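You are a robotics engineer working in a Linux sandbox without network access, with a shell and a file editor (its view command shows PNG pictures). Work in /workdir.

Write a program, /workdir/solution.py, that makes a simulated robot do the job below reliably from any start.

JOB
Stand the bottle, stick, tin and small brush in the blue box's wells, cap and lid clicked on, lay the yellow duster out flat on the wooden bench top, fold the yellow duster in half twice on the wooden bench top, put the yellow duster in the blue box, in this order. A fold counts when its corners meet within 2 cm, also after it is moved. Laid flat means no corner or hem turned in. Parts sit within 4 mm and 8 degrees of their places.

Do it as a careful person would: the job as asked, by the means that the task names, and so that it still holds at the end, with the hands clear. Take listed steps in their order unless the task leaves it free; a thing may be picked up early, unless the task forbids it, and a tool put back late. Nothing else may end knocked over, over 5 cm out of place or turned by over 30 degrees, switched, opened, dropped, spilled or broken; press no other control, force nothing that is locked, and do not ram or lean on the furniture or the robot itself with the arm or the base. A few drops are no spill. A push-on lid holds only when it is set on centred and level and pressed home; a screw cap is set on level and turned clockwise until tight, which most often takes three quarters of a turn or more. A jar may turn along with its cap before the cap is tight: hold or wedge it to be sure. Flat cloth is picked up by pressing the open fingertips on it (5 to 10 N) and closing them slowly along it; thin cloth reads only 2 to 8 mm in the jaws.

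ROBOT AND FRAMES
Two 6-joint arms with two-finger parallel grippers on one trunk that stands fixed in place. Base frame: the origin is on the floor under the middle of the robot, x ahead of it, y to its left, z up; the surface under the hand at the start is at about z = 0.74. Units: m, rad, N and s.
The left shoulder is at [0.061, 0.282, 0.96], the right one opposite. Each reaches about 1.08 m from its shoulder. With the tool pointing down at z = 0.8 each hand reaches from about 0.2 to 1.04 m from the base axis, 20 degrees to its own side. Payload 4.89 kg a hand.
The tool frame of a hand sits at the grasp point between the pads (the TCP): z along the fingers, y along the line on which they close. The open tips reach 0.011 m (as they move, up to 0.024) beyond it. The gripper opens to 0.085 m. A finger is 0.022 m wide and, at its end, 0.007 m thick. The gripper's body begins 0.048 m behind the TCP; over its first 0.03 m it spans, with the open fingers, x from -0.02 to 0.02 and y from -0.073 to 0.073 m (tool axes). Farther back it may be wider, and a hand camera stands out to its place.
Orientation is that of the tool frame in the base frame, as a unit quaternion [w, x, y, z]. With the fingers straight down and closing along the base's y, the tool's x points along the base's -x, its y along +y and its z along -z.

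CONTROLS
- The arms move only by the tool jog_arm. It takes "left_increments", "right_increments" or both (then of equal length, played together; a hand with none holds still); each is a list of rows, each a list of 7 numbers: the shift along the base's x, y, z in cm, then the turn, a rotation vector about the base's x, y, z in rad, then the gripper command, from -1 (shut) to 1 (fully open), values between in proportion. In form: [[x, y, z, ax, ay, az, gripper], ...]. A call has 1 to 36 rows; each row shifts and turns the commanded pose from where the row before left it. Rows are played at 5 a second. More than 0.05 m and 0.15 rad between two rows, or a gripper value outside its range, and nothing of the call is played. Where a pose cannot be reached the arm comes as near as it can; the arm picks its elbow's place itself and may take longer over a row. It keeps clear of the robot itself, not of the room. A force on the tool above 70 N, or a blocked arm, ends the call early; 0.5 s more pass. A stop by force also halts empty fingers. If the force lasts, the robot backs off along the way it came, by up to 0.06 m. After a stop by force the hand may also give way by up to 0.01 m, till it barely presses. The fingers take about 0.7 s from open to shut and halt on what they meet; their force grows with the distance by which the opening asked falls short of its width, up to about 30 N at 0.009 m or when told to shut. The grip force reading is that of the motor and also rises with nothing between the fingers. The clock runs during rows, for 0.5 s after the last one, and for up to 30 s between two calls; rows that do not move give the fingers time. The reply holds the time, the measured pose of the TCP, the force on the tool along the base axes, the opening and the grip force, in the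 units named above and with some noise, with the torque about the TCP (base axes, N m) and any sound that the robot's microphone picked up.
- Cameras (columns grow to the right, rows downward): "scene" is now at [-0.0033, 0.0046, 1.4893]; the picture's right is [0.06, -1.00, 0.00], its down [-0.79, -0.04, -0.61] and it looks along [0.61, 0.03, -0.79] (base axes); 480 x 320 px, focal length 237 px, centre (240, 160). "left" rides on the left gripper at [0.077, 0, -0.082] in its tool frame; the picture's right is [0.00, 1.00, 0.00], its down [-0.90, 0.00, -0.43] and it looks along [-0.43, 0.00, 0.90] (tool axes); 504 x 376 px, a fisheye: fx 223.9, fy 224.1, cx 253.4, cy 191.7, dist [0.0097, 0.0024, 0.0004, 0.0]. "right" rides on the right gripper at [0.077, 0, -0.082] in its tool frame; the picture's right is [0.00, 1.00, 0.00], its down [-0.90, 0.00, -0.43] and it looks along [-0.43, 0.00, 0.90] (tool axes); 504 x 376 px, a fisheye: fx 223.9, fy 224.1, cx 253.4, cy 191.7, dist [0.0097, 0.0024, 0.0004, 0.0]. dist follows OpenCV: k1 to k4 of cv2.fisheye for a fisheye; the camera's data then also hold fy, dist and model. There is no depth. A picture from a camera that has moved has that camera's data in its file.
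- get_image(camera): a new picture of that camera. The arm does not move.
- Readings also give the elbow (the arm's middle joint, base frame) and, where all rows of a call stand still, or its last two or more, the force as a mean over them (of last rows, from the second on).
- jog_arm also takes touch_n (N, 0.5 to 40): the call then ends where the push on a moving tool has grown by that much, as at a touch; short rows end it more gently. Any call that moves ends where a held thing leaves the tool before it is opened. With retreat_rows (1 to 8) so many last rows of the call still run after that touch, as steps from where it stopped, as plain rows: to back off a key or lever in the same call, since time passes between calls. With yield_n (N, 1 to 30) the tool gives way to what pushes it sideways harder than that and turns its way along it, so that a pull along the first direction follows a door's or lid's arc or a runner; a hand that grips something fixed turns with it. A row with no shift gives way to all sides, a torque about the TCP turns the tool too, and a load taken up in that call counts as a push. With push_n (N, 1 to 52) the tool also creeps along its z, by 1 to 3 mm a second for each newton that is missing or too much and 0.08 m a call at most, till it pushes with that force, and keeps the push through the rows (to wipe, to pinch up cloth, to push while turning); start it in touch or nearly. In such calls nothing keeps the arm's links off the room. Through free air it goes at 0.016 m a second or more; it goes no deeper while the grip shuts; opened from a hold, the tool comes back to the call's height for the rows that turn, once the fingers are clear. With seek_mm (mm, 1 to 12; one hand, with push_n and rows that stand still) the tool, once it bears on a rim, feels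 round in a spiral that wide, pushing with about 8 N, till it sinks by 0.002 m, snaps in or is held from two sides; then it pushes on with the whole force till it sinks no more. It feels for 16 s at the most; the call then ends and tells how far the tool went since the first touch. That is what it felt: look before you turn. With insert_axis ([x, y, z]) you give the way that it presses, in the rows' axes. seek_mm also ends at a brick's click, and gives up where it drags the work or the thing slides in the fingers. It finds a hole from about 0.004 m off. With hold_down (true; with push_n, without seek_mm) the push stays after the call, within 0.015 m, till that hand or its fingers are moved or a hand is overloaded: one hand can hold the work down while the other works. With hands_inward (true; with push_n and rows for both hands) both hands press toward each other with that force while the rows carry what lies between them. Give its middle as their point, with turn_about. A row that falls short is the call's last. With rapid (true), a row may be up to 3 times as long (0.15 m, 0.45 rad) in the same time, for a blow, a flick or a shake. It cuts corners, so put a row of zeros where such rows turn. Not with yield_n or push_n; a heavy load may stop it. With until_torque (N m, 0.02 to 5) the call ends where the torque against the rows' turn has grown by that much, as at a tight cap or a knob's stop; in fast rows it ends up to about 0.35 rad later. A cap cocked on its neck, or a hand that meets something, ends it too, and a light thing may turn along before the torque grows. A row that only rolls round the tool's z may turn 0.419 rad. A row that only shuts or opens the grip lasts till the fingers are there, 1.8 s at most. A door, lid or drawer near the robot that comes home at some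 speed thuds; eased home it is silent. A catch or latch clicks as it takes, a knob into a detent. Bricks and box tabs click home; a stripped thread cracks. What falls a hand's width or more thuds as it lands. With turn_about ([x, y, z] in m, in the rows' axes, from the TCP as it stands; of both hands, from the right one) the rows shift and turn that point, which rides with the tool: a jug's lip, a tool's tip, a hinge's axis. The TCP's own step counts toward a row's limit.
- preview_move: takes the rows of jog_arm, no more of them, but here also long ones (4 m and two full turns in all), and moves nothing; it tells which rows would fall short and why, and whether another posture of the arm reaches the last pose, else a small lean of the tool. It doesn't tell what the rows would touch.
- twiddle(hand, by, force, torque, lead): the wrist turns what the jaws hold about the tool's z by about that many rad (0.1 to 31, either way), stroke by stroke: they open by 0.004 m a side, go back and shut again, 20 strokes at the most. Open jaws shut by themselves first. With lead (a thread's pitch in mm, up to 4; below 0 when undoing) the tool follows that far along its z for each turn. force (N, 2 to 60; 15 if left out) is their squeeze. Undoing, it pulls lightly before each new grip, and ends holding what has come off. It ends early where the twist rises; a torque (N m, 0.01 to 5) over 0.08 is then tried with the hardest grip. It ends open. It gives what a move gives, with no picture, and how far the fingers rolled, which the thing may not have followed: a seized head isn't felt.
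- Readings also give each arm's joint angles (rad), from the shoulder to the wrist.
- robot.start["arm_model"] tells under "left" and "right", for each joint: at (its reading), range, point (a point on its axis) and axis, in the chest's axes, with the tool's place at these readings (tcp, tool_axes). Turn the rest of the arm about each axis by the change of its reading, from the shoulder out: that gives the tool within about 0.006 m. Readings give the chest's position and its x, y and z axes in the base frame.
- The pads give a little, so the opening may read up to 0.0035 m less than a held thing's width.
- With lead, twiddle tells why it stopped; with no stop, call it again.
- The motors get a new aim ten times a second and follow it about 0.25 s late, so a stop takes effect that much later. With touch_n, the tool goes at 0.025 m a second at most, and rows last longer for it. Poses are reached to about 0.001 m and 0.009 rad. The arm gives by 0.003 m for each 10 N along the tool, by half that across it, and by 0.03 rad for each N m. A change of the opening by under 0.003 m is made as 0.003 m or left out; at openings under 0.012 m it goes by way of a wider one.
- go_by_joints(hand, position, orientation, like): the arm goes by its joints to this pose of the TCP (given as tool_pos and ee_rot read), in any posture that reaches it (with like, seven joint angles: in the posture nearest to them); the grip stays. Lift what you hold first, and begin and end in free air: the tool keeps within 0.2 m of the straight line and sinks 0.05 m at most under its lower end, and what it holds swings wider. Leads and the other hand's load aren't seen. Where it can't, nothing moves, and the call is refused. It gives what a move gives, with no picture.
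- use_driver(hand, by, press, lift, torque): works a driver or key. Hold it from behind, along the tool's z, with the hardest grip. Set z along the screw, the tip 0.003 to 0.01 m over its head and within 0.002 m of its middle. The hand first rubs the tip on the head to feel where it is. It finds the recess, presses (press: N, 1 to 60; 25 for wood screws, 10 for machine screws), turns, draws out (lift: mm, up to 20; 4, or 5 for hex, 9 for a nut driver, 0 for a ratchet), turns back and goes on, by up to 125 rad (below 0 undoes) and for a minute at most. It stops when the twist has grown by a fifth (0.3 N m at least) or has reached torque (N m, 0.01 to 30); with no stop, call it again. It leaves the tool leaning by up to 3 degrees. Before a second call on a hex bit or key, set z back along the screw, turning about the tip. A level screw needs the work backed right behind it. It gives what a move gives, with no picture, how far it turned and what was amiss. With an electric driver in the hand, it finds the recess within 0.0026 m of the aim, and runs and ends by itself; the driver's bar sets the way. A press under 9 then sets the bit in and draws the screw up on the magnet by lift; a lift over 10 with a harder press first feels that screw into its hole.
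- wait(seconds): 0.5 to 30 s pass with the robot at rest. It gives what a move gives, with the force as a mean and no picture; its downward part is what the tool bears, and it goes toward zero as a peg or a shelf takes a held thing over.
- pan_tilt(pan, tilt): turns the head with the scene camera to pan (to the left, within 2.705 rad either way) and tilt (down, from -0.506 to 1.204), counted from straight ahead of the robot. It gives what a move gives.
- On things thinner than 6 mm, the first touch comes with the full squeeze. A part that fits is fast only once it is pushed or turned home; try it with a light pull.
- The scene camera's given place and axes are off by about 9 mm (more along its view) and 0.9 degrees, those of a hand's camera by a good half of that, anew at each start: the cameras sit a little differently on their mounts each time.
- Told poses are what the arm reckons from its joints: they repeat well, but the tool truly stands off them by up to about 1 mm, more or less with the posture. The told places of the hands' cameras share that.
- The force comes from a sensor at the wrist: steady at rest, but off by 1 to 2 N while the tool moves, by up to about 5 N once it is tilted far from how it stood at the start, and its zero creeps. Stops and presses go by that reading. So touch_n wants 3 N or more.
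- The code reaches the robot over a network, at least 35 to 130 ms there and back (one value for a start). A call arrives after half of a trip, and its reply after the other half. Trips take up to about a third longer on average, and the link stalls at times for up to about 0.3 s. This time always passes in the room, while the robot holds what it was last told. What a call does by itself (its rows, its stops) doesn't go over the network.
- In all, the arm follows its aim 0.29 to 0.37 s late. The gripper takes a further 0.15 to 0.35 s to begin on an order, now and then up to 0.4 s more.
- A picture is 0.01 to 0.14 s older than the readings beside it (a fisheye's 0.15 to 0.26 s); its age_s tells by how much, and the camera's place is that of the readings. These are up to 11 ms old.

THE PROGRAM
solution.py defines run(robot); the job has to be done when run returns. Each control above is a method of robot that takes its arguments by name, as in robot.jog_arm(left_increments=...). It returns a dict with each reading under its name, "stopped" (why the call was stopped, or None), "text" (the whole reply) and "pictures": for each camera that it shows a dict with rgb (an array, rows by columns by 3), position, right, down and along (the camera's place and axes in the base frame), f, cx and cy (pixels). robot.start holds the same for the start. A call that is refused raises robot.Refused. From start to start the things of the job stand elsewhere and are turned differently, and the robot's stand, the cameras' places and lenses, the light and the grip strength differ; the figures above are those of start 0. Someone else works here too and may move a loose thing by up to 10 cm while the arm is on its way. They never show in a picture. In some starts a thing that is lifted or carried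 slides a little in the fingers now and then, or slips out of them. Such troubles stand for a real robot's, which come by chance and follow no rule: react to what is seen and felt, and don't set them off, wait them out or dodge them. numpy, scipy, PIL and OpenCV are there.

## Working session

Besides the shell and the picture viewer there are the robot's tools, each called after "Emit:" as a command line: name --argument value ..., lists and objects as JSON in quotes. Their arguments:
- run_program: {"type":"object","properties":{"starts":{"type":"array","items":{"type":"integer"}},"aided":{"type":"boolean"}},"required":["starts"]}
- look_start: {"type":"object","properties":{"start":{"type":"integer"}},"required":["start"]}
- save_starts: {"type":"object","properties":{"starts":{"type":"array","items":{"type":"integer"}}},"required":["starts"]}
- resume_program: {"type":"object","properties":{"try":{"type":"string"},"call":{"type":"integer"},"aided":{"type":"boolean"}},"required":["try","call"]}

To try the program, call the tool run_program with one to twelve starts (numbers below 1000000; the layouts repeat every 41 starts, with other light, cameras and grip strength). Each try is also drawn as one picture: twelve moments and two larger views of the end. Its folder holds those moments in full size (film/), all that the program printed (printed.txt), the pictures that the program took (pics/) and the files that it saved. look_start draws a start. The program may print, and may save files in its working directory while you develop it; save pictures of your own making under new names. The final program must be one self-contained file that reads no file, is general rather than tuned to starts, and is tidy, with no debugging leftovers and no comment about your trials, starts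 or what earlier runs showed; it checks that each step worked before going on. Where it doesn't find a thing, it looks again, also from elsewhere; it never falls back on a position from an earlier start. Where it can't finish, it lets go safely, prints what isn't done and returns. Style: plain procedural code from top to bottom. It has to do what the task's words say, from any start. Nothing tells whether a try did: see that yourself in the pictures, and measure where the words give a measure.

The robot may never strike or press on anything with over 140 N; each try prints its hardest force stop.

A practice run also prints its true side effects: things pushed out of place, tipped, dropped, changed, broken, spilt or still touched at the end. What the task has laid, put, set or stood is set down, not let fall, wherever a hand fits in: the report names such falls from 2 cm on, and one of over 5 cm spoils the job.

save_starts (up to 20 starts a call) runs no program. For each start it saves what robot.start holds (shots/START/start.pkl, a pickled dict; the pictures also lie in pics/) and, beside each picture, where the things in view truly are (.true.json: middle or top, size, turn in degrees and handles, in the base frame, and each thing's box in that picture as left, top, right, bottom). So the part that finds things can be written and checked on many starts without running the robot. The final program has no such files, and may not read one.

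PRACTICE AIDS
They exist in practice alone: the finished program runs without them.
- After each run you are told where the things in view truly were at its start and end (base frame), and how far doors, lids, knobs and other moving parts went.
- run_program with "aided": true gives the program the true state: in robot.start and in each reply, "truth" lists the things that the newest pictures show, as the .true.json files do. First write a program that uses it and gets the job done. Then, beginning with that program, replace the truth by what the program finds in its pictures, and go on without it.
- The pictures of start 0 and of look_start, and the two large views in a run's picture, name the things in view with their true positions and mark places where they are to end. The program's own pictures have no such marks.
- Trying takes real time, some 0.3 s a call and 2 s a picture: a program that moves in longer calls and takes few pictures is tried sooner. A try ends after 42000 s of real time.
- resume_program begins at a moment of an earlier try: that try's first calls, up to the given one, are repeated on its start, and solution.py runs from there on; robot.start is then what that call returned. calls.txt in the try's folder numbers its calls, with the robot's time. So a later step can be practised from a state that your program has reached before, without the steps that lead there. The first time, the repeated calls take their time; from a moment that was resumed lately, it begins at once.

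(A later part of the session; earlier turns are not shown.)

```bash
cd /workdir/dev; ls -la; wc -l p*.py; cat build.sh
```

```text
total 444
drwxr-xr-x 2 agent agent  4096 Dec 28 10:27 .
drwxr-xr-x 8 agent agent  4096 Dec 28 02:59 ..
-rw-r--r-- 1 agent agent  9904 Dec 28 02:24 base.py
-rwxr-xr-x 1 agent agent   183 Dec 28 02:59 build.sh
-rw-r--r-- 1 agent agent   872 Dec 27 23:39 c1.py
-rw-r--r-- 1 agent agent   670 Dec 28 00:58 c10.py
-rw-r--r-- 1 agent agent  1618 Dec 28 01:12 c11.py
-rw-r--r-- 1 agent agent  1899 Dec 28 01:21 c12.py
-rw-r--r-- 1 agent agent   884 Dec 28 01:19 c13.py
-rw-r--r-- 1 agent agent  1017 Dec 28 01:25 c14.py
-rw-r--r-- 1 agent agent  1071 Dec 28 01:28 c15.py
-rw-r--r-- 1 agent agent  2116 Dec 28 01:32 c16.py
-rw-r--r-- 1 agent agent  1583 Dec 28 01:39 c17.py
-rw-r--r-- 1 agent agent  1315 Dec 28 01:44 c18.py
-rw-r--r-- 1 agent agent  1546 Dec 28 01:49 c19.py
-rw-r--r-- 1 agent agent  1242 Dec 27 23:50 c2.py
-rw-r--r-- 1 agent agent   741 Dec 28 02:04 c20.py
-rw-r--r-- 1 agent agent  1451 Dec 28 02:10 c21.py
-rw-r--r-- 1 agent agent   319 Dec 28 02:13 c22.py
-rw-r--r-- 1 agent agent   797 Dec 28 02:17 c23.py
-rw-r--r-- 1 agent agent   685 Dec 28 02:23 c24.py
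-rw-r--r-- 1 agent agent   910 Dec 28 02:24 c25.py
-rw-r--r-- 1 agent agent  1014 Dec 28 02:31 c26.py
-rw-r--r-- 1 agent agent  1069 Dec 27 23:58 c3.py
-rw-r--r-- 1 agent agent  1312 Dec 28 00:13 c4.py
-rw-r--r-- 1 agent agent   967 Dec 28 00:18 c5.py
-rw-r--r-- 1 agent agent   986 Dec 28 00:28 c6.py
-rw-r--r-- 1 agent agent   986 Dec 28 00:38 c7.py
-rw-r--r-- 1 agent agent   876 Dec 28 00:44 c8.py
-rw-r--r-- 1 agent agent   624 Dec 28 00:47 c9.py
-rw-r--r-- 1 agent agent  1940 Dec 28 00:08 d1.py
-rw-r--r-- 1 agent agent   640 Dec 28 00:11 data.py
-rw-r--r-- 1 agent agent  2281 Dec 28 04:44 dbg.py
-rw-r--r-- 1 agent agent  2021 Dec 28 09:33 dbg_cloth.py
-rw-r--r-- 1 agent agent   746 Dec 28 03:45 dbg_parts.py
-rw-r--r-- 1 agent agent  1336 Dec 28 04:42 dbg_prev.py
-rw-r--r-- 1 agent agent   420 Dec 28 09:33 dbg_skip.py
-rw-r--r-- 1 agent agent  1924 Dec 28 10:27 dbg_top.py
-rw-r--r-- 1 agent agent    89 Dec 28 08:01 dbg_v.py
-rw-r--r-- 1 agent agent  2363 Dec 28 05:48 dbg_var.py
-rw-r--r-- 1 agent agent  1382 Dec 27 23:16 e1.py
-rw-r--r-- 1 agent agent  2342 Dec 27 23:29 e2.py
-rw-r--r-- 1 agent agent  2807 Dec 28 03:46 lib.py
-rw-r--r-- 1 agent agent   701 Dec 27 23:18 mont.py
-rw-r--r-- 1 agent agent  4165 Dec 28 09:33 old_p0_048.py
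-rw-r--r-- 1 agent agent 13833 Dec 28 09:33 old_p7_048.py
-rw-r--r-- 1 agent agent  9761 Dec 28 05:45 old_p7_v1.txt
-rw-r--r-- 1 agent agent  6604 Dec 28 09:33 old_p8_048.py
-rw-r--r-- 1 agent agent  4427 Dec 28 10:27 p0_head.py
-rw-r--r-- 1 agent agent  7950 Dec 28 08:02 p1_motion.py
-rw-r--r-- 1 agent agent  7563 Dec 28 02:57 p2_vision.py
-rw-r--r-- 1 agent agent 11890 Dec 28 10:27 p3_find.py
-rw-r--r-- 1 agent agent  8884 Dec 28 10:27 p4_hands.py
-rw-r--r-- 1 agent agent 17068 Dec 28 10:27 p5_parts.py
-rw-r--r-- 1 agent agent  2785 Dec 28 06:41 p6_cloth.py
-rw-r--r-- 1 agent agent 13871 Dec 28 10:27 p7_flat.py
-rw-r--r-- 1 agent agent  7107 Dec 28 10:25 p8_fold.py
-rw-r--r-- 1 agent agent   639 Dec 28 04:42 p9_run.py
-rw-r--r-- 1 agent agent   873 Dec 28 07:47 raw.py
-rw-r--r-- 1 agent agent  1479 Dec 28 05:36 show.py
-rw-r--r-- 1 agent agent  4145 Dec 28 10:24 smoke.py
-rw-r--r-- 1 agent agent   730 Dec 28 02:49 t1.py
-rw-r--r-- 1 agent agent   843 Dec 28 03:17 t10.py
-rw-r--r-- 1 agent agent   476 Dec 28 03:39 t11.py
-rw-r--r-- 1 agent agent   863 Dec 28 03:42 t12.py
-rw-r--r-- 1 agent agent   761 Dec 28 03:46 t13.py
-rw-r--r-- 1 agent agent  1794 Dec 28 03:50 t14.py
-rw-r--r-- 1 agent agent  1224 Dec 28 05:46 t15.py
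-rw-r--r-- 1 agent agent  1281 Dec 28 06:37 t16.py
-rw-r--r-- 1 agent agent   863 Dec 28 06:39 t17.py
-rw-r--r-- 1 agent agent  1252 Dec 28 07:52 t18.py
-rw-r--r-- 1 agent agent  1175 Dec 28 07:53 t19.py
-rw-r--r-- 1 agent agent   795 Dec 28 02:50 t2.py
-rw-r--r-- 1 agent agent  1394 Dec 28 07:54 t20.py
-rw-r--r-- 1 agent agent  1663 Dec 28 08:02 t21.py
-rw-r--r-- 1 agent agent   531 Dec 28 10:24 t22.py
-rw-r--r-- 1 agent agent   899 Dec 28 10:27 t23.py
-rw-r--r-- 1 agent agent   959 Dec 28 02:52 t3.py
-rw-r--r-- 1 agent agent   859 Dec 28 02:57 t4.py
-rw-r--r-- 1 agent agent   848 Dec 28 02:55 t5.py
-rw-r--r-- 1 agent agent   542 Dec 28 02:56 t6.py
-rw-r--r-- 1 agent agent  1075 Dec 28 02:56 t7.py
-rw-r--r-- 1 agent agent   504 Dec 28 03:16 t8.py
-rw-r--r-- 1 agent agent   940 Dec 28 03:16 t9.py
-rw-r--r-- 1 agent agent   492 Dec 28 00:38 top.py
-rw-r--r-- 1 agent agent   927 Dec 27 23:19 vis.py
   89 p0_head.py
  214 p1_motion.py
  139 p2_vision.py
  239 p3_find.py
  181 p4_hands.py
  346 p5_parts.py
   57 p6_cloth.py
  291 p7_flat.py
  143 p8_fold.py
   23 p9_run.py
 1722 total
#!/bin/sh
cd /workdir/dev; cat p[0-9]*.py "$@" > ../solution.py; python3 -m py_compile ../solution.py && (python3 -m pyflakes ../solution.py 2>/dev/null | head); wc -l ../solution.py
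```

```bash
cd /workdir/dev; cat p0_head.py p1_motion.py
```

```text
"""Pack the care kit, lay the duster out flat, fold it twice and put it in the box."""
import math
from types import SimpleNamespace

import cv2
import numpy as np
from scipy.ndimage import gaussian_filter1d
from scipy.optimize import least_squares
from scipy.spatial.transform import Rotation

HANDS = ("left", "right")
SIDE = {"left": 1.0, "right": -1.0}
UP = np.array([0.0, 0.0, 1.0])
TABLE = 0.74
FULL_OPEN = 0.085
CAMERA_AT = np.array([0.078, 0.0, -0.0809])
CAMERA_AXES = np.array([[0.0, -0.9027, -0.4303], [1.0, 0.0, 0.0], [0.0, -0.4303, 0.9027]])
LONGEST_STRETCH = 0.808
NO_LEAN = np.zeros(2)
PARK = {"left": np.array([0.45, 0.36, 1.02]), "right": np.array([0.42, -0.5, 1.02])}
LOOKOUTS = (("right", 0.42, 0.32), ("left", 0.34, 0.6), ("left", 0.16, 0.52), ("left", 0.16, 0.26))

BENCH_WIDTH = 0.8
BOX = (0.1537, 0.1162)
FOAM = 0.031
FOAM_EDGE = 0.075
WELL_LINE = 0.113
WELL_FLOOR = 0.014
LANE = 0.52
DUSTER = 0.31
OVERHANG = 0.016
INSET = 0.026
TURN_SLIP = 1.09
SPLAY = {"left": 0.0, "right": 0.25}
MOST_TILT = {"left": 1.1, "right": 0.69}
LANDING = 0.004
DRAPE = ((0.003, 0.03, 1.0), (0.02, 0.15, 0.5), (-0.045, 0.29, 0.1), (-0.04, 0.26, 0.1), (0.06, 0.235, 0.1), (0.17, 0.17, 0.25),
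         (0.255, 0.12, 0.4), (0.297, 0.09, 0.45), (0.185, 0.095, 0.55), (0.13, 0.06, 0.7), (0.095, 0.04, 0.7))
SCOOP = ((-0.004, -0.028), (-0.005, -0.016), (-0.011, -0.005), (-0.009, 0.001), (-0.003, 0.002))

# A colour: how its tints (red/green, green/blue, brightness) differ from the wood's, and their tolerances.
WOOD = ((0.0, 0.0, 0.0), (0.07, 0.1, 0.6))
BLUE = ((-0.45, -0.6, -0.2), (0.25, 0.25, 0.9))
YELLOW = ((0.04, 0.75, -0.45), (0.17, 0.4, 1.0))
GREEN = ((-0.55, 0.05, -0.4), (0.3, 0.25, 0.9))
BROWN = ((0.15, -0.15, -0.95), (0.3, 0.25, 0.5))
DARK = ((-0.1, -0.2, -1.3), (0.3, 0.35, 0.75))
GREY_FOAM = ((-0.18, -0.3, -0.65), (0.14, 0.17, 0.45))

# A part: its height, its colour and the patch that has it, its tiers (radius or half sides, foot, top),
# how far below its top the fingertips hold it, and either its well (offset along the row of wells, size)
# or the part that it closes and how high its foot sits above that part's.
PARTS = {
    "bottle": SimpleNamespace(
        size=0.019, height=0.1, colour=((-0.11, -0.2, 0.0), (0.1, 0.14, 0.55)), patch=(0.019, 0.01, 0.078),
        tiers=[(0.019, 0.0, 0.068), (0.0135, 0.088, 0.088), (0.0067, 0.0995, 0.0995)],
        depth=0.048, well=(0.0805, 0.0203), closes=()),
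    "stick": SimpleNamespace(
        size=0.0105, height=0.058, colour=((0.7, -0.16, -0.5), (0.42, 0.25, 0.9)), patch=(0.0105, 0.006, 0.058),
        tiers=[(0.0097, 0.0, 0.0575), (0.0097, 0.0575, 0.0575)],
        depth=0.024, well=(0.0294, 0.01126), closes=()),
    "tin": SimpleNamespace(
        size=0.024, height=0.038, colour=((0.0, 0.24, 0.18), (0.11, 0.17, 0.35)), patch=(0.02, 0.038, 0.038),
        tiers=[(0.0228, 0.0, 0.029), (0.0207, 0.0375, 0.0375)],
        depth=0.017, well=(-0.0256, 0.0253), closes=()),
    "brush": SimpleNamespace(
        size=(0.0275, 0.0135), height=0.034, colour=((0.16, 0.1, -0.25), (0.105, 0.2, 0.65)), patch=((0.0275, 0.0135), 0.03, 0.03),
        tiers=[((0.0275, 0.0135), 0.017, 0.032)],
        depth=0.013, well=(-0.0856, (0.0289, 0.0149)), closes=()),
    "cap": SimpleNamespace(
        size=0.017, height=0.027, colour=((-0.55, 0.1, -0.4), (0.36, 0.3, 0.9)), patch=(0.017, 0.0, 0.027),
        tiers=[(0.0166, 0.0, 0.0265), (0.0166, 0.0265, 0.0265)],
        depth=0.016, well=None, closes=("bottle", 0.078)),
    "lid": SimpleNamespace(
        size=0.025, height=0.011, colour=((-0.14, -0.24, 0.2), (0.1, 0.17, 0.5)), patch=(0.025, 0.011, 0.011),
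        tiers=[(0.0243, 0.009, 0.0102)],
        depth=0.008, well=None, closes=("tin", 0.03)),
}

# The ways in which a part may lie toppled: how far from its foot end it is then held, how high its upper
# side is, and the stripes across that side (colour, start and end from the foot end, half width, weight).
TOPPLED = {
    "bottle": [(0.046, 0.023, [(PARTS["bottle"].colour, 0.002, 0.072, 0.019, 0.75),
                               (PARTS["bottle"].colour, 0.078, 0.1, 0.009, 0.25)])],
    "stick": [(0.034, 0.013, [(DARK, 0.0, 0.007, 0.01, 0.25), (PARTS["stick"].colour, 0.008, 0.058, 0.0105, 0.75)])],
    "brush": [(0.024, 0.027, [(DARK, 0.0, 0.016, 0.026, 0.5), (PARTS["brush"].colour, 0.017, 0.034, 0.0275, 0.5)]),
              (0.0135, 0.031, [(DARK, 0.001, 0.026, 0.026, 1.0)])],
}

st = SimpleNamespace()


class Trouble(Exception):
    """A step that did not work."""


# ---------------------------------------------------------------- geometry

def wrap(angle, period=2 * math.pi):
    return (angle + period / 2) % period - period / 2


def heading(angle):
    return np.array([math.cos(angle), math.sin(angle), 0.0])


def bearing(vector):
    return math.atan2(vector[1], vector[0])


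def unit(vector):
    return vector / np.linalg.norm(vector)


def at_height(point, z):
    return np.array([point[0], point[1], z])


def flat_distance(a, b):
    return math.hypot(a[0] - b[0], a[1] - b[1])


def attitude(yaw, lean=NO_LEAN):
    """Tool pointing down, camera on the side opposite to yaw, fingers then leant along lean."""
    return (Rotation.from_rotvec([lean[1], -lean[0], 0.0])
            * Rotation.from_euler("yz", [math.pi, yaw]))


def yaw_and_lean(rotation):
    z = rotation.as_matrix()[:, 2]
    lean = z[:2] * math.atan2(math.hypot(z[0], z[1]), -z[2]) / max(math.hypot(z[0], z[1]), 1e-9)
    upright = Rotation.from_rotvec([-lean[1], lean[0], 0.0]) * rotation
    return bearing(-upright.as_matrix()[:, 0]), lean


def tip_length(opening):
    """How far the fingertips reach beyond the TCP at this opening."""
    return math.sqrt(0.0571 ** 2 - (opening / 2 - 0.005) ** 2) - 0.0328


def on_bench(u, v, z=TABLE):
    """A point u from the bench's near end and v from its front edge towards the wall."""
    return at_height(st.bench_corner + u * heading(st.bench_yaw) + v * heading(st.bench_yaw + math.pi / 2), z)


def bench_uv(points):
    offset = np.asarray(points)[..., :2] - st.bench_corner[:2]
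    return np.stack([offset @ heading(st.bench_yaw)[:2], offset @ heading(st.bench_yaw + math.pi / 2)[:2]], -1)


# ---------------------------------------------------------------- the arms' shape and reach

def shoulder(hand):
    return np.array([0.06, 0.42 * SIDE[hand], 0.96])


def arm_heading(hand, wrist):
    d = wrist - shoulder(hand)
    return bearing(d) + SIDE[hand] * math.asin(min(1.0, 0.133 / math.hypot(d[0], d[1])))


def arm_shape(hand, position, rotation):
    """Stretch of the arm, roll of its last joint and balls (x, y, z, radius) that cover its links."""
    axes = rotation.as_matrix()
    z = axes[:, 2]
    wrist = position - 0.242 * z
    angle = arm_heading(hand, wrist)
    ahead, across = heading(angle), heading(angle + math.pi / 2)
    outward = SIDE[hand] * across
    link = np.cross(z, across)
    link /= np.linalg.norm(link)
    inner = wrist - 0.1 * link
    r, h = (inner - shoulder(hand)) @ ahead, inner[2] - 0.96
    stretch = math.hypot(r, h)
    roll = math.atan2(np.cross(link, axes[:, 0]) @ z, -axes[:, 0] @ link)
    rise = math.atan2(h, r) + math.acos(min(1.0, (0.425 ** 2 + stretch ** 2 - 0.392 ** 2) / (0.85 * stretch)))
    elbow = shoulder(hand) + 0.425 * (math.cos(rise) * ahead + math.sin(rise) * UP)
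    outer = inner + 0.127 * outward
    balls = [[*(elbow + (outer - elbow) * s), 0.05] for s in (0.25, 0.5, 0.75)]
    balls += [[*elbow, 0.075], [*(elbow - 0.138 * outward), 0.075], [*outer, 0.06],
              [*(inner + 0.06 * outward), 0.045], [*inner, 0.05], [*(inner - 0.02 * link), 0.05],
              [*wrist, 0.05], [*(position - 0.17 * z), 0.042], [*(position - 0.11 * z), 0.042],
              [*(position + axes @ CAMERA_AT), 0.028]]
    return stretch, roll, np.array(balls)


def wall_gap(balls):
    return float(np.min(BENCH_WIDTH - bench_uv(balls)[:, 1] - balls[:, 3]))


def can_reach(hand, position, yaw, lean=NO_LEAN):
    stretch, roll, balls = arm_shape(hand, position, attitude(yaw, lean))
    over_bench = bench_uv(balls)[:, 0] + balls[:, 3] > -0.008
    return (0.2 < stretch < LONGEST_STRETCH and abs(roll) < 2.95 and wall_gap(balls) > 0.012
            and np.all((balls[:, 2] - balls[:, 3])[over_bench] > TABLE + 0.008))


def least_lean(hand, position, yaw, lean=NO_LEAN, most=1.05):
    """The lean nearest to the wished one with which the hand gets there, or None."""
    out = heading(bearing(position - shoulder(hand)))[:2]
    to_wall = heading(st.bench_yaw + math.pi / 2)[:2]
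    for amount in np.arange(0.0, most, 0.05):
        for way in (out, (out + to_wall) / np.linalg.norm(out + to_wall), to_wall):
            if can_reach(hand, position, yaw, lean + amount * way):
                return lean + amount * way
    return None


# ---------------------------------------------------------------- moving

def keep(reply):
    st.reply = reply
    st.heard += [line for line in reply["text"].splitlines() if line.startswith("heard")]
    return reply


def tool_position(hand):
    return np.array(st.reply[hand + "_tool_pos"])


def tool_rotation(hand):
    w, x, y, z = st.reply[hand + "_ee_rot"]
    return Rotation.from_quat([x, y, z, w])


def tool_yaw(hand):
    return yaw_and_lean(tool_rotation(hand))[0]


def opening(hand):
    return st.reply[hand + "_opening"]


def grip_command(width):
    return float(np.clip(2 * width / FULL_OPEN - 1, -1, 1))


def still_rows(hand, count):
    return [[0.0] * 6 + [st.grip[hand]]] * count


def play(rows, **options):
    """Play rows for one or both hands, in calls of at most 36; returns why they stopped, or None."""
    for first in range(0, len(next(iter(rows.values()))), 36):
        part = {hand: [[float(x) for x in row] for row in rows[hand][first:first + 36]] for hand in rows}
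        try:
            reply = keep(st.robot.jog_arm(**{hand + "_increments": part[hand] for hand in part}, **options))
        except st.robot.Refused as refusal:
            raise Trouble(str(refusal)) from refusal
        for hand in part:
            st.grip[hand] = part[hand][-1][6]
        if reply["stopped"]:
            if "left the tool" in reply["stopped"]:
                raise Trouble("it slipped out of the fingers")
            return reply["stopped"]
    return None


def unwound(hand, position, yaw):
    """The yaw, counted so that the way to it does not cross the last joint's stop."""
    middle = arm_heading(hand, position)
    return middle + wrap(yaw - middle)


def path_rows(paths, step):
    """Rows that lead the hands together through their lists of (position, yaw, lean)."""
    rows, now = {hand: [] for hand in paths}, {}
    for hand in paths:
        yaw, lean = yaw_and_lean(tool_rotation(hand))
        now[hand] = np.r_[tool_position(hand), unwound(hand, tool_position(hand), yaw), lean]
    for poses in zip(*paths.values()):
        goal = {hand: np.r_[p, unwound(hand, p, yaw), lean] for hand, (p, yaw, lean) in zip(paths, poses)}
        count = math.ceil(max(max(np.linalg.norm(way[:3]) / step, (abs(way[3]) + np.linalg.norm(way[4:])) / 0.145, 1)
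                              for way in (goal[hand] - now[hand] for hand in paths)))
        for hand in paths:
            way = np.linspace(now[hand], goal[hand], count + 1)
            for a, b in zip(way, way[1:]):
                turn = attitude(b[3], b[4:]) * attitude(a[3], a[4:]).inv()
                rows[hand].append(np.r_[100 * (b - a)[:3], turn.as_rotvec(), st.grip[hand]].tolist())
        now = goal
    return rows


def travel(paths, step=0.045, rest=0, **options):
    rows = path_rows(paths, step)
    return play({hand: rows[hand] + still_rows(hand, rest) for hand in rows}, **options)


def pose(hand, position, yaw, lean=NO_LEAN):
    """A pose at this place that the hand can take, leaning no more than it must."""
    found = least_lean(hand, position, yaw, lean)
    if found is None:
        raise Trouble("the %s hand cannot reach %s" % (hand, np.round(position, 2)))
    return position, yaw, found


def shift(hand, by, step=0.045, rest=0, **options):
    return travel({hand: [(tool_position(hand) + by, *yaw_and_lean(tool_rotation(hand)))]}, step, rest, **options)


def set_jaws(hands, width, count=1):
    goal = grip_command(width)
    play({hand: [[0.0] * 6 + [g] for g in np.linspace(st.grip[hand], goal, count + 1)[1:]] for hand in hands})
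```

```bash
cd /workdir/dev; cat p2_vision.py p3_find.py
```

```text
# ---------------------------------------------------------------- pictures

def make_view(picture, position, axes, mount):
    """A picture with its camera's data, corrected for how the camera sits on its mount."""
    return SimpleNamespace(
        rgb=np.asarray(picture["rgb"], np.float32), position=position + axes @ mount[:3],
        axes=axes @ Rotation.from_rotvec(mount[3:]).as_matrix(), dist=picture.get("dist"),
        focal=np.array([picture["f"], picture.get("fy", picture["f"])]),
        centre=np.array([picture["cx"], picture["cy"]]))


def in_lens(view, local):
    """Pixels of points given in the camera's own axes."""
    across = np.hypot(local[..., 0], local[..., 1]) + 1e-12
    if view.dist is None:
        scale = 1 / np.maximum(local[..., 2], 1e-3)
    else:
        angle = np.arctan2(across, local[..., 2])
        scale = angle * np.polyval([*view.dist[::-1], 1.0], angle ** 2) / across
    return view.centre + view.focal * local[..., :2] * scale[..., None]


def project(view, points):
    return in_lens(view, (points - view.position) @ view.axes)


def sample(image, pixels, outside=0.0):
    flat = pixels.reshape(-1, 2).astype(np.float32)
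    rows = np.pad(flat, ((0, -len(flat) % 1024), (0, 0))).reshape(-1, 1024, 2)
    values = cv2.remap(image, rows, None, cv2.INTER_LINEAR, borderValue=(outside,) * 4)
    return values.reshape(-1, *image.shape[2:])[:len(flat)].reshape(pixels.shape[:-1] + image.shape[2:])


def edge_profiles(image, pixels, normals, reach):
    """Offsets along the normals, and how fast the image changes at each of them."""
    offsets = np.arange(-reach - 2, reach + 2.01, 0.25)
    line = pixels[:, None] + offsets[:, None] * normals[:, None]
    tangents = (normals[:, ::-1] * [1, -1])[:, None]
    values = np.mean([sample(image, line + side * tangents) for side in (-1.0, 0.0, 1.0)], 0)
    return offsets[8:-8], gaussian_filter1d(values, 3.0, axis=1, order=1)[:, 8:-8] * 4


def search_outline(image, outline, guess, spans, rising):
    """The numbers, each within its span of the guess, that lay the outline on the clearest edges."""
    pixels, normals = outline(guess)
    moves = np.array([outline(guess + nudge)[0] - pixels for nudge in np.diag(spans) / 100]) * 100
    counts = np.minimum(np.round(np.linalg.norm(moves, axis=2).mean(1) / 1.5), 14).astype(int)
    tries = np.stack(np.meshgrid(*[np.arange(-n, n + 1) / max(n, 1) for n in counts]), -1).reshape(-1, len(guess))
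    tried = pixels + np.tensordot(tries, moves, 1)
    light = cv2.GaussianBlur(np.log(image + 8), (0, 0), 1.0)
    change = sample(light, tried + 1.5 * normals) - sample(light, tried - 1.5 * normals)
    clearness = np.tanh(3 * (change.mean(2) if rising else np.linalg.norm(change, axis=2))).mean(1)
    return guess + tries[np.argmax(clearness)] * spans


def fit_outline(image, outline, guess, spans, spread, rising=False):
    """Fit the numbers of outline(numbers) -> (pixels, outward normals) to the image's edges.

    Returns the numbers and the share of the outline under which an edge was found.
    """
    spread = np.add(spread, 1e-5)
    numbers = guess = search_outline(image, outline, np.array(guess, float), np.array(spans, float), rising)
    for reach in (5, 3, 2, 1.5):
        pixels, normals = outline(numbers)
        offsets, slopes = edge_profiles(image, pixels, normals, reach)
        strength = np.maximum(slopes.mean(2), 0) if rising else np.linalg.norm(slopes, axis=2)
        peak = np.clip(np.argmax(strength * np.exp(-0.3 * (offsets / reach) ** 2), 1), 1, len(offsets) - 2)
        before, at, after = (strength[np.arange(len(peak)), peak + k] for k in (-1, 0, 1))
        found = offsets[peak] + 0.125 * (after - before) / np.maximum(2 * at - before - after, 1e-6)
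        weight = np.minimum(at / (np.median(at) + 1e-6), 1.0) * (at > np.maximum(before, after))
        jacobian = np.array([np.sum((outline(numbers + nudge)[0] - pixels) * normals, 1)
                             for nudge in np.diag(spread) / 100]).T * 100
        step = np.zeros(len(numbers))
        for tolerance in np.array([1.0, 0.6, 0.4, 0.25, 0.2, 0.2]) * reach:
            trust = weight / (tolerance ** 2 + (found - jacobian @ step) ** 2)
            step = np.linalg.solve(jacobian.T @ (trust[:, None] * jacobian) + np.eye(len(step)),
                                   jacobian.T @ (trust * found) + (guess - numbers) / spread)
        numbers = numbers + step * spread
    return numbers, float(np.mean((np.abs(found - jacobian @ step) < 0.9) & (weight > 0.15)))


def in_picture(to_pixels, points, tangents, outward):
    """Pixels of outline points and the outline's outward normals there."""
    pixels = to_pixels(points)
    normals = (to_pixels(points + 1e-4 * tangents) - pixels)[..., ::-1] * [1, -1]
    side = np.sign(np.sum(normals * (to_pixels(points + 1e-4 * outward) - pixels), -1))
    return pixels, normals * (side / (np.linalg.norm(normals, axis=-1) + 1e-12))[..., None]


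def straight_edges(edges, count):
    """Points, tangents and outward directions along edges given as (start, end, outward)."""
    start, end, outward = (np.repeat(np.array(column, float), count, 0) for column in zip(*edges))
    share = np.tile(np.linspace(0.12, 0.88, count), len(edges))[:, None]
    return start + share * (end - start), (end - start) / np.linalg.norm(end - start, axis=1)[:, None], outward


def rim(size, z=0.0, count=32):
    """Points, tangents and outward directions round a level circle (radius) or rectangle (half sides)."""
    if np.ndim(size):
        x, y = size
        return straight_edges([((s * x, -y, z), (s * x, y, z), (s, 0, 0)) for s in (-1, 1)]
                              + [((-x, s * y, z), (x, s * y, z), (0, s, 0)) for s in (-1, 1)], count // 4)
    outward = np.array([heading((k + 0.5) * 2 * math.pi / count) for k in range(count)])
    return size * outward + z * UP, np.cross(UP, outward), outward


def joined(*outlines):
    return tuple(np.concatenate(column) for column in zip(*outlines))


def gripper_outline():
    """The edges of the open pads and of the palm that a hand's camera sees, in that camera's axes."""
    near, far, tip, middle, back = 0.01054, -0.00834, 0.0081, -0.01, -0.0281
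    edges = []
    for side in (-1, 1):
        inner, outer, palm = side * 0.04156, side * 0.0496, side * 0.01495
        edges += [((near, inner, tip), (near, outer, tip), (1, 0, 1)),
                  ((near, inner, tip), (far, inner, tip), (0, -side, 1)),
                  ((far, inner, tip), (far, inner, middle), (0, -side, 0)),
                  ((far, inner, middle), (far, inner, back), (0, -side, 0)),
                  ((far, inner, back), (far, (inner + outer) / 2, back), (-1, 0, -1)),
                  ((near, outer, tip), (near, outer, 0.0), (0, side, 0)),
                  ((0.0121, palm, -0.0497), (0.0121, palm / 2, -0.0497), (0, 0, 1)),
                  ((0.0121, palm, -0.0497), (0.0121, palm, -0.0517), (0, side, 0))]
    points, tangents, outward = straight_edges(edges, 6)
    return (points - CAMERA_AT) @ CAMERA_AXES, tangents @ CAMERA_AXES, outward @ CAMERA_AXES


def find_mount(view):
    """How a hand's camera sits on its mount, from where it shows the open gripper; and how well that fits."""
    edges = gripper_outline()

    def outline(mount):
        turn = Rotation.from_rotvec(mount[3:]).as_matrix()
        return in_picture(lambda points: in_lens(view, (points - mount[:3]) @ turn), *edges)

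    return fit_outline(view.rgb, outline, np.zeros(6), [0.011] * 3 + [0] * 3, [0.005] * 3 + [0.007] * 3, rising=True)


# ---------------------------------------------------------------- finding things

def tints(rgb):
    """Per pixel, the logs of red over green, of green over blue and of the brightness."""
    light = np.log(rgb + 8)
    return np.stack([light[..., 0] - light[..., 1], light[..., 1] - light[..., 2], light.mean(-1)], -1)


def add_tints(view, wood_points):
    """Give the view its tints as they differ from the wood's; NaN where the gripper or lens rim hides the scene."""
    tint = tints(cv2.GaussianBlur(view.rgb, (0, 0), 1.0))
    seen = sample(tint, project(view, wood_points), np.nan).reshape(-1, 3)
    wood = np.array([0.16, 0.29, np.percentile(tint[..., 2], 70)])
    for tolerance in (0.16, 0.1, 0.07):
        close = np.linalg.norm((seen - wood) * [1, 1, 0.15], axis=1) < tolerance
        if close.sum() > 30:
            wood = np.median(seen[close], 0)
    view.tint = (tint - wood).astype(np.float32)
    dark = cv2.connectedComponents(np.uint8(view.tint[..., 2] < np.where(view.tint[..., 1] > 0.1, -1.8, -0.95)))[1]
    border = np.unique(np.r_[dark[0], dark[-1], dark[:, 0], dark[:, -1]])
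    view.tint[cv2.dilate(np.uint8(np.isin(dark, border[border > 0])), np.ones((5, 5))) > 0] = np.nan
    return view


def likeness(view, colour):
    return np.exp(-0.5 * np.sum(((view.tint - colour[0]) / colour[1]) ** 2, -1) ** 2).astype(np.float32)


def grid_points(centre, yaw, half_u, half_v, cell):
    u, v = np.meshgrid(np.arange(-half_u, half_u + 1e-6, cell), np.arange(-half_v, half_v + 1e-6, cell), indexing="ij")
    return centre + u[..., None] * heading(yaw) + v[..., None] * heading(yaw + math.pi / 2)


def placed(points, places, yaws):
    """The points of a thing, for each of its places and yaws."""
    cos, sin = np.cos(yaws)[..., None], np.sin(yaws)[..., None]
    x, y, z = points.T
    return places[..., None, :] + np.stack([cos * x - sin * y, sin * x + cos * y, z + 0 * cos], -1)


def pattern_scores(views, pattern, places, yaw):
    """How well the views show a pattern of (colour, points, weight) at each place; with no yaw it faces each camera."""
    scores = 0.0
    for colour, points, weight in pattern:
        values = []
        for view in views:
            to_camera = view.position - places
            yaws = np.arctan2(to_camera[..., 1], to_camera[..., 0]) if yaw is None else np.array(yaw)
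            values.append(sample(likeness(view, colour), project(view, placed(points, places, yaws)), np.nan))
        values = np.concatenate(values, -1)
        scores += weight * np.nansum(values, -1) / (np.isfinite(values).sum(-1) + 0.25 * len(points))
    return scores


def best_place(views, pattern, places, yaws):
    """The place and yaw at which the pattern fits best, and its score."""
    scores = np.array([pattern_scores(views, pattern, places, yaw) for yaw in yaws])
    turn, index = np.unravel_index(np.argmax(scores), scores.shape)
    return places[index], yaws[turn], float(scores[turn, index])


def places_showing(views, colour, places, z):
    """Those of the places at which some view shows this colour at height z above them."""
    places = places.reshape(-1, 3)
    shown = np.any([sample(likeness(view, colour), project(view, places + z * UP)) > 0.3 for view in views], 0)
    return places[shown] if shown.any() else places[:1]


def silhouette(tiers, eye, count=32):
    """The outline of a part, in its own axes, as seen from the eye."""
    pieces = []
    for size, low, high in tiers:
        points, tangents, outward = rim(size, high, count)
        points[np.sum(outward * (eye - points), 1) > 0, 2] = low
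        pieces.append((points, tangents, outward))
        if high > low and not np.ndim(size) and math.hypot(eye[0], eye[1]) > 1.5 * size:
            sides = [heading(bearing(eye) + s * math.acos(size / math.hypot(eye[0], eye[1]))) for s in (-1, 1)]
            pieces.append(straight_edges([(size * s + low * UP, size * s + high * UP, s) for s in sides], count // 6))
    edges = joined(*pieces)
    for size, _, high in tiers[1:]:
        share = (high - edges[0][:, 2:]) / (eye[2] - edges[0][:, 2:])
        shown = (share[:, 0] <= 0) | (np.hypot(*(edges[0] + share * (eye - edges[0]))[:, :2].T) > size + 0.001)
        edges = [column[shown] for column in edges]
    return edges


def part_pattern(part):
    """The part's colour within its patch and none of it round about."""
    size, low, high = part.patch
    points, _, outward = silhouette([part.patch], np.array([0.3, 0.0, 0.3]), 12)
    middle = (low + high) / 2 * UP
    inside = np.r_[points - 0.002 * outward, middle + (points - middle) * 0.5]
    outside = np.r_[points + 0.003 * outward, points + 0.009 * outward]
    pattern = [(part.colour, inside, 1.0), (part.colour, outside, -1.5)]
    if part is PARTS["tin"]:
        pattern += [(BROWN, rim(0.024, 0.018, 12)[0][[0, 1, -2, -1]], 0.4), (YELLOW, outside, -0.5)]
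    return pattern


def toppled_pattern(grip, z, stripes):
    """The stripes of a part that lies with its foot end towards -x, and none of their colours round about."""
    pattern, outside = [], []
    for colour, start, end, half, weight in stripes:
        along, across = np.linspace(start + 0.002, end - 0.002, 5) - grip, np.linspace(-0.75, 0.75, 4) * half
        pattern.append((colour, np.array([[x, y, z] for x in along for y in across]), weight))
        outside += [[x, side * (half + gap), z] for x in along for side in (-1, 1) for gap in (0.004, 0.01)]
    outside += [[x - grip, y, z] for x in (-0.009, -0.004, end + 0.004, end + 0.009) for y in across]
    return pattern + [(colour, np.array(outside), -1.5 * weight) for colour, *_, weight in stripes]


def box_pattern():
    floor = grid_points(np.array([-0.04, 0.0, 0.005]), 0.0, 0.08, 0.08, 0.04).reshape(-1, 3)
    foam = grid_points(np.array([WELL_LINE, 0.0, FOAM]), 0.0, 0.02, 0.1, 0.04).reshape(-1, 3)
    return [(BLUE, floor, 1.0), (BLUE, foam, -0.5), (GREY_FOAM, foam, 0.5),
            (BLUE, rim(np.add(BOX, 0.012), 0.02, 24)[0], -1.0), (WOOD, rim(np.subtract(BOX, 0.01), 0.02, 24)[0], -1.0)]


def bench_outline():
    """The near end and the front edge of the bench top, from the corner between them."""
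    return straight_edges([((0, 0, 0), (0, BENCH_WIDTH, 0), (-1, 0, 0)), ((0, 0, 0), (0.8, 0, 0), (0, -1, 0))], 24)


def fit_level(view, edges, place, yaw, spans, rising=False):
    """Fit the place and yaw of a thing that stands level; also returns how well it fits."""
    def outline(numbers):
        turn = Rotation.from_euler("z", numbers[2]).as_matrix()
        return in_picture(lambda points: project(view, at_height(numbers, place[2]) + points @ turn.T), *edges)

    numbers, quality = fit_outline(view.rgb, outline, [place[0], place[1], yaw], spans, [0.005, 0.005, 0.02], rising)
    return at_height(numbers, place[2]), numbers[2], quality


def find_box(views, places):
    """Set the middle of the box and the yaw of its end with the wells; tells whether the views show it."""
    places = places_showing(views, BLUE, places, 0.005)
    place, yaw, score = best_place(views, box_pattern(), places, np.arange(36) * math.pi / 18)
    near = grid_points(place, yaw, 0.02, 0.02, 0.004).reshape(-1, 3)
    place, yaw, score = best_place(views, box_pattern(), near, yaw + np.arange(-0.15, 0.16, 0.025))
    if score > 0.5:
        st.box, st.box_yaw = place, yaw
    return score > 0.5


def find_bench(views, near, yaw, span):
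    """Set the bench top's near front corner and its yaw, searching within span of a first guess."""
    points, _, outward = bench_outline()
    gap = span / 12
    pattern = [(WOOD, points - gap * outward / 2, 1.0), (WOOD, points + gap * outward / 2, -1.0),
               (WOOD, points + 3 * gap * outward, -1.0)]
    places = grid_points(near, yaw, span, span, span / 24).reshape(-1, 3)
    corner, yaw, score = best_place(views, pattern, places, yaw + np.linspace(-0.8, 0.8, 17) * span)
    view = min(views, key=lambda view: np.linalg.norm(view.position - corner))
    st.bench_corner, st.bench_yaw, _ = fit_level(view, bench_outline(), corner, yaw, [gap, gap, gap])
    return score > 0.3


def bench_points(cell):
    """A grid over the part of the bench top that the hands can reach."""
    return grid_points(on_bench(0.33, BENCH_WIDTH / 2), st.bench_yaw, 0.325, BENCH_WIDTH / 2 - 0.005, cell)


def in_box(u, v, z):
    return st.box + u * heading(st.box_yaw) + v * heading(st.box_yaw + math.pi / 2) + z * UP


def seat(name):
    """Where the foot of a part belongs."""
    part = PARTS[name]
    if part.well:
        return in_box(WELL_LINE, part.well[0], WELL_FLOOR)
    return seat(part.closes[0]) + part.closes[1] * UP


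def on_ground(points):
    """The points, set on what lies under them: the bench top, the box's floor or its foam."""
    u, v = ((points - st.box) @ heading(st.box_yaw + turn) for turn in (0, math.pi / 2))
    height = np.where((np.abs(u) < BOX[0]) & (np.abs(v) < BOX[1]), np.where(u > FOAM_EDGE, FOAM, 0.004), 0.0)
    return points * [1, 1, 0] + (TABLE + height)[..., None] * UP


def move_box(view, edges, spans, rising):
    place, yaw, quality = fit_level(view, edges, st.box, st.box_yaw, spans, rising)
    if quality > 0.25:
        st.box, st.box_yaw = place, yaw
    return quality > 0.25


def fit_box(view):
    """Correct the box's place from its rim and the edge of its foam; tells whether they fitted."""
    foam = straight_edges([((FOAM_EDGE, -0.11, FOAM), (FOAM_EDGE, 0.11, FOAM), (-1, 0, 0))], 12)
    return move_box(view, joined(rim(BOX, 0.032, 48), foam), [0.02, 0.02, 0.06], False)


def fit_wells(view):
    """Correct the box's place from its empty wells; tells whether they fitted."""
    wells = [(rim(part.well[1], FOAM), part.well[0]) for name, part in PARTS.items() if part.well and name not in st.done]
    edges = joined(*[(points + [WELL_LINE, v, 0], *rest) for (points, *rest), v in wells])
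    return move_box(view, edges, [0.007, 0.007, 0.02], True)


def fit_part(view, name, place, rotation, spans, hidden=0.0):
    """Fit a part's place and rotation to its edges, leaving out what is below the height hidden."""
    part = PARTS[name]
    edges = silhouette(part.tiers, rotation.inv().apply(view.position - place))
    edges = [column[edges[0][:, 2] >= hidden] for column in edges]
    middle = (part.height - part.depth) * UP

    def moved(numbers):
        turned = rotation * Rotation.from_rotvec(numbers[3:])
        return place + rotation.apply(middle + numbers[:3]) - turned.apply(middle), turned

    def outline(numbers):
        foot, turned = moved(numbers)
        return in_picture(lambda points: project(view, foot + turned.apply(points)), *edges)

    image = view.rgb
    if name == "brush":
        image = cv2.GaussianBlur(100 * ((image[..., [1, 1, 1]] + 8) / (image[..., :1] + 8)) ** 3, (0, 0), 1.0)
    numbers, quality = fit_outline(image, outline, np.zeros(6), spans, np.divide(spans, 3), name == "brush")
    return (*moved(numbers), quality)


def find_part(views, name, places):
    """The best of these places for the part, its yaw there and the score."""
    part = PARTS[name]
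    places = places_showing(views, part.colour, places, part.patch[2] - 0.004)
    yaws = np.arange(18) * math.pi / 18 if name == "brush" else [None]
    place, yaw, score = best_place(views, part_pattern(part), places, yaws)
    return place, yaw or 0.0, score


def measure_part(view, name, near, hidden=0.0):
    """The place and yaw of a part that stands close to near, or None if the view does not show it."""
    place, yaw, score = find_part([view], name, grid_points(near, 0.0, 0.024, 0.024, 0.0015))
    place, rotation, quality = fit_part(view, name, place, Rotation.from_euler("z", yaw),
                                        [0.012, 0.012, 0, 0, 0, 0.2 * (name == "brush")], hidden)
    return (place, bearing(rotation.apply([1, 0, 0]))) if score > 0.15 and score + quality > 0.5 else None
```

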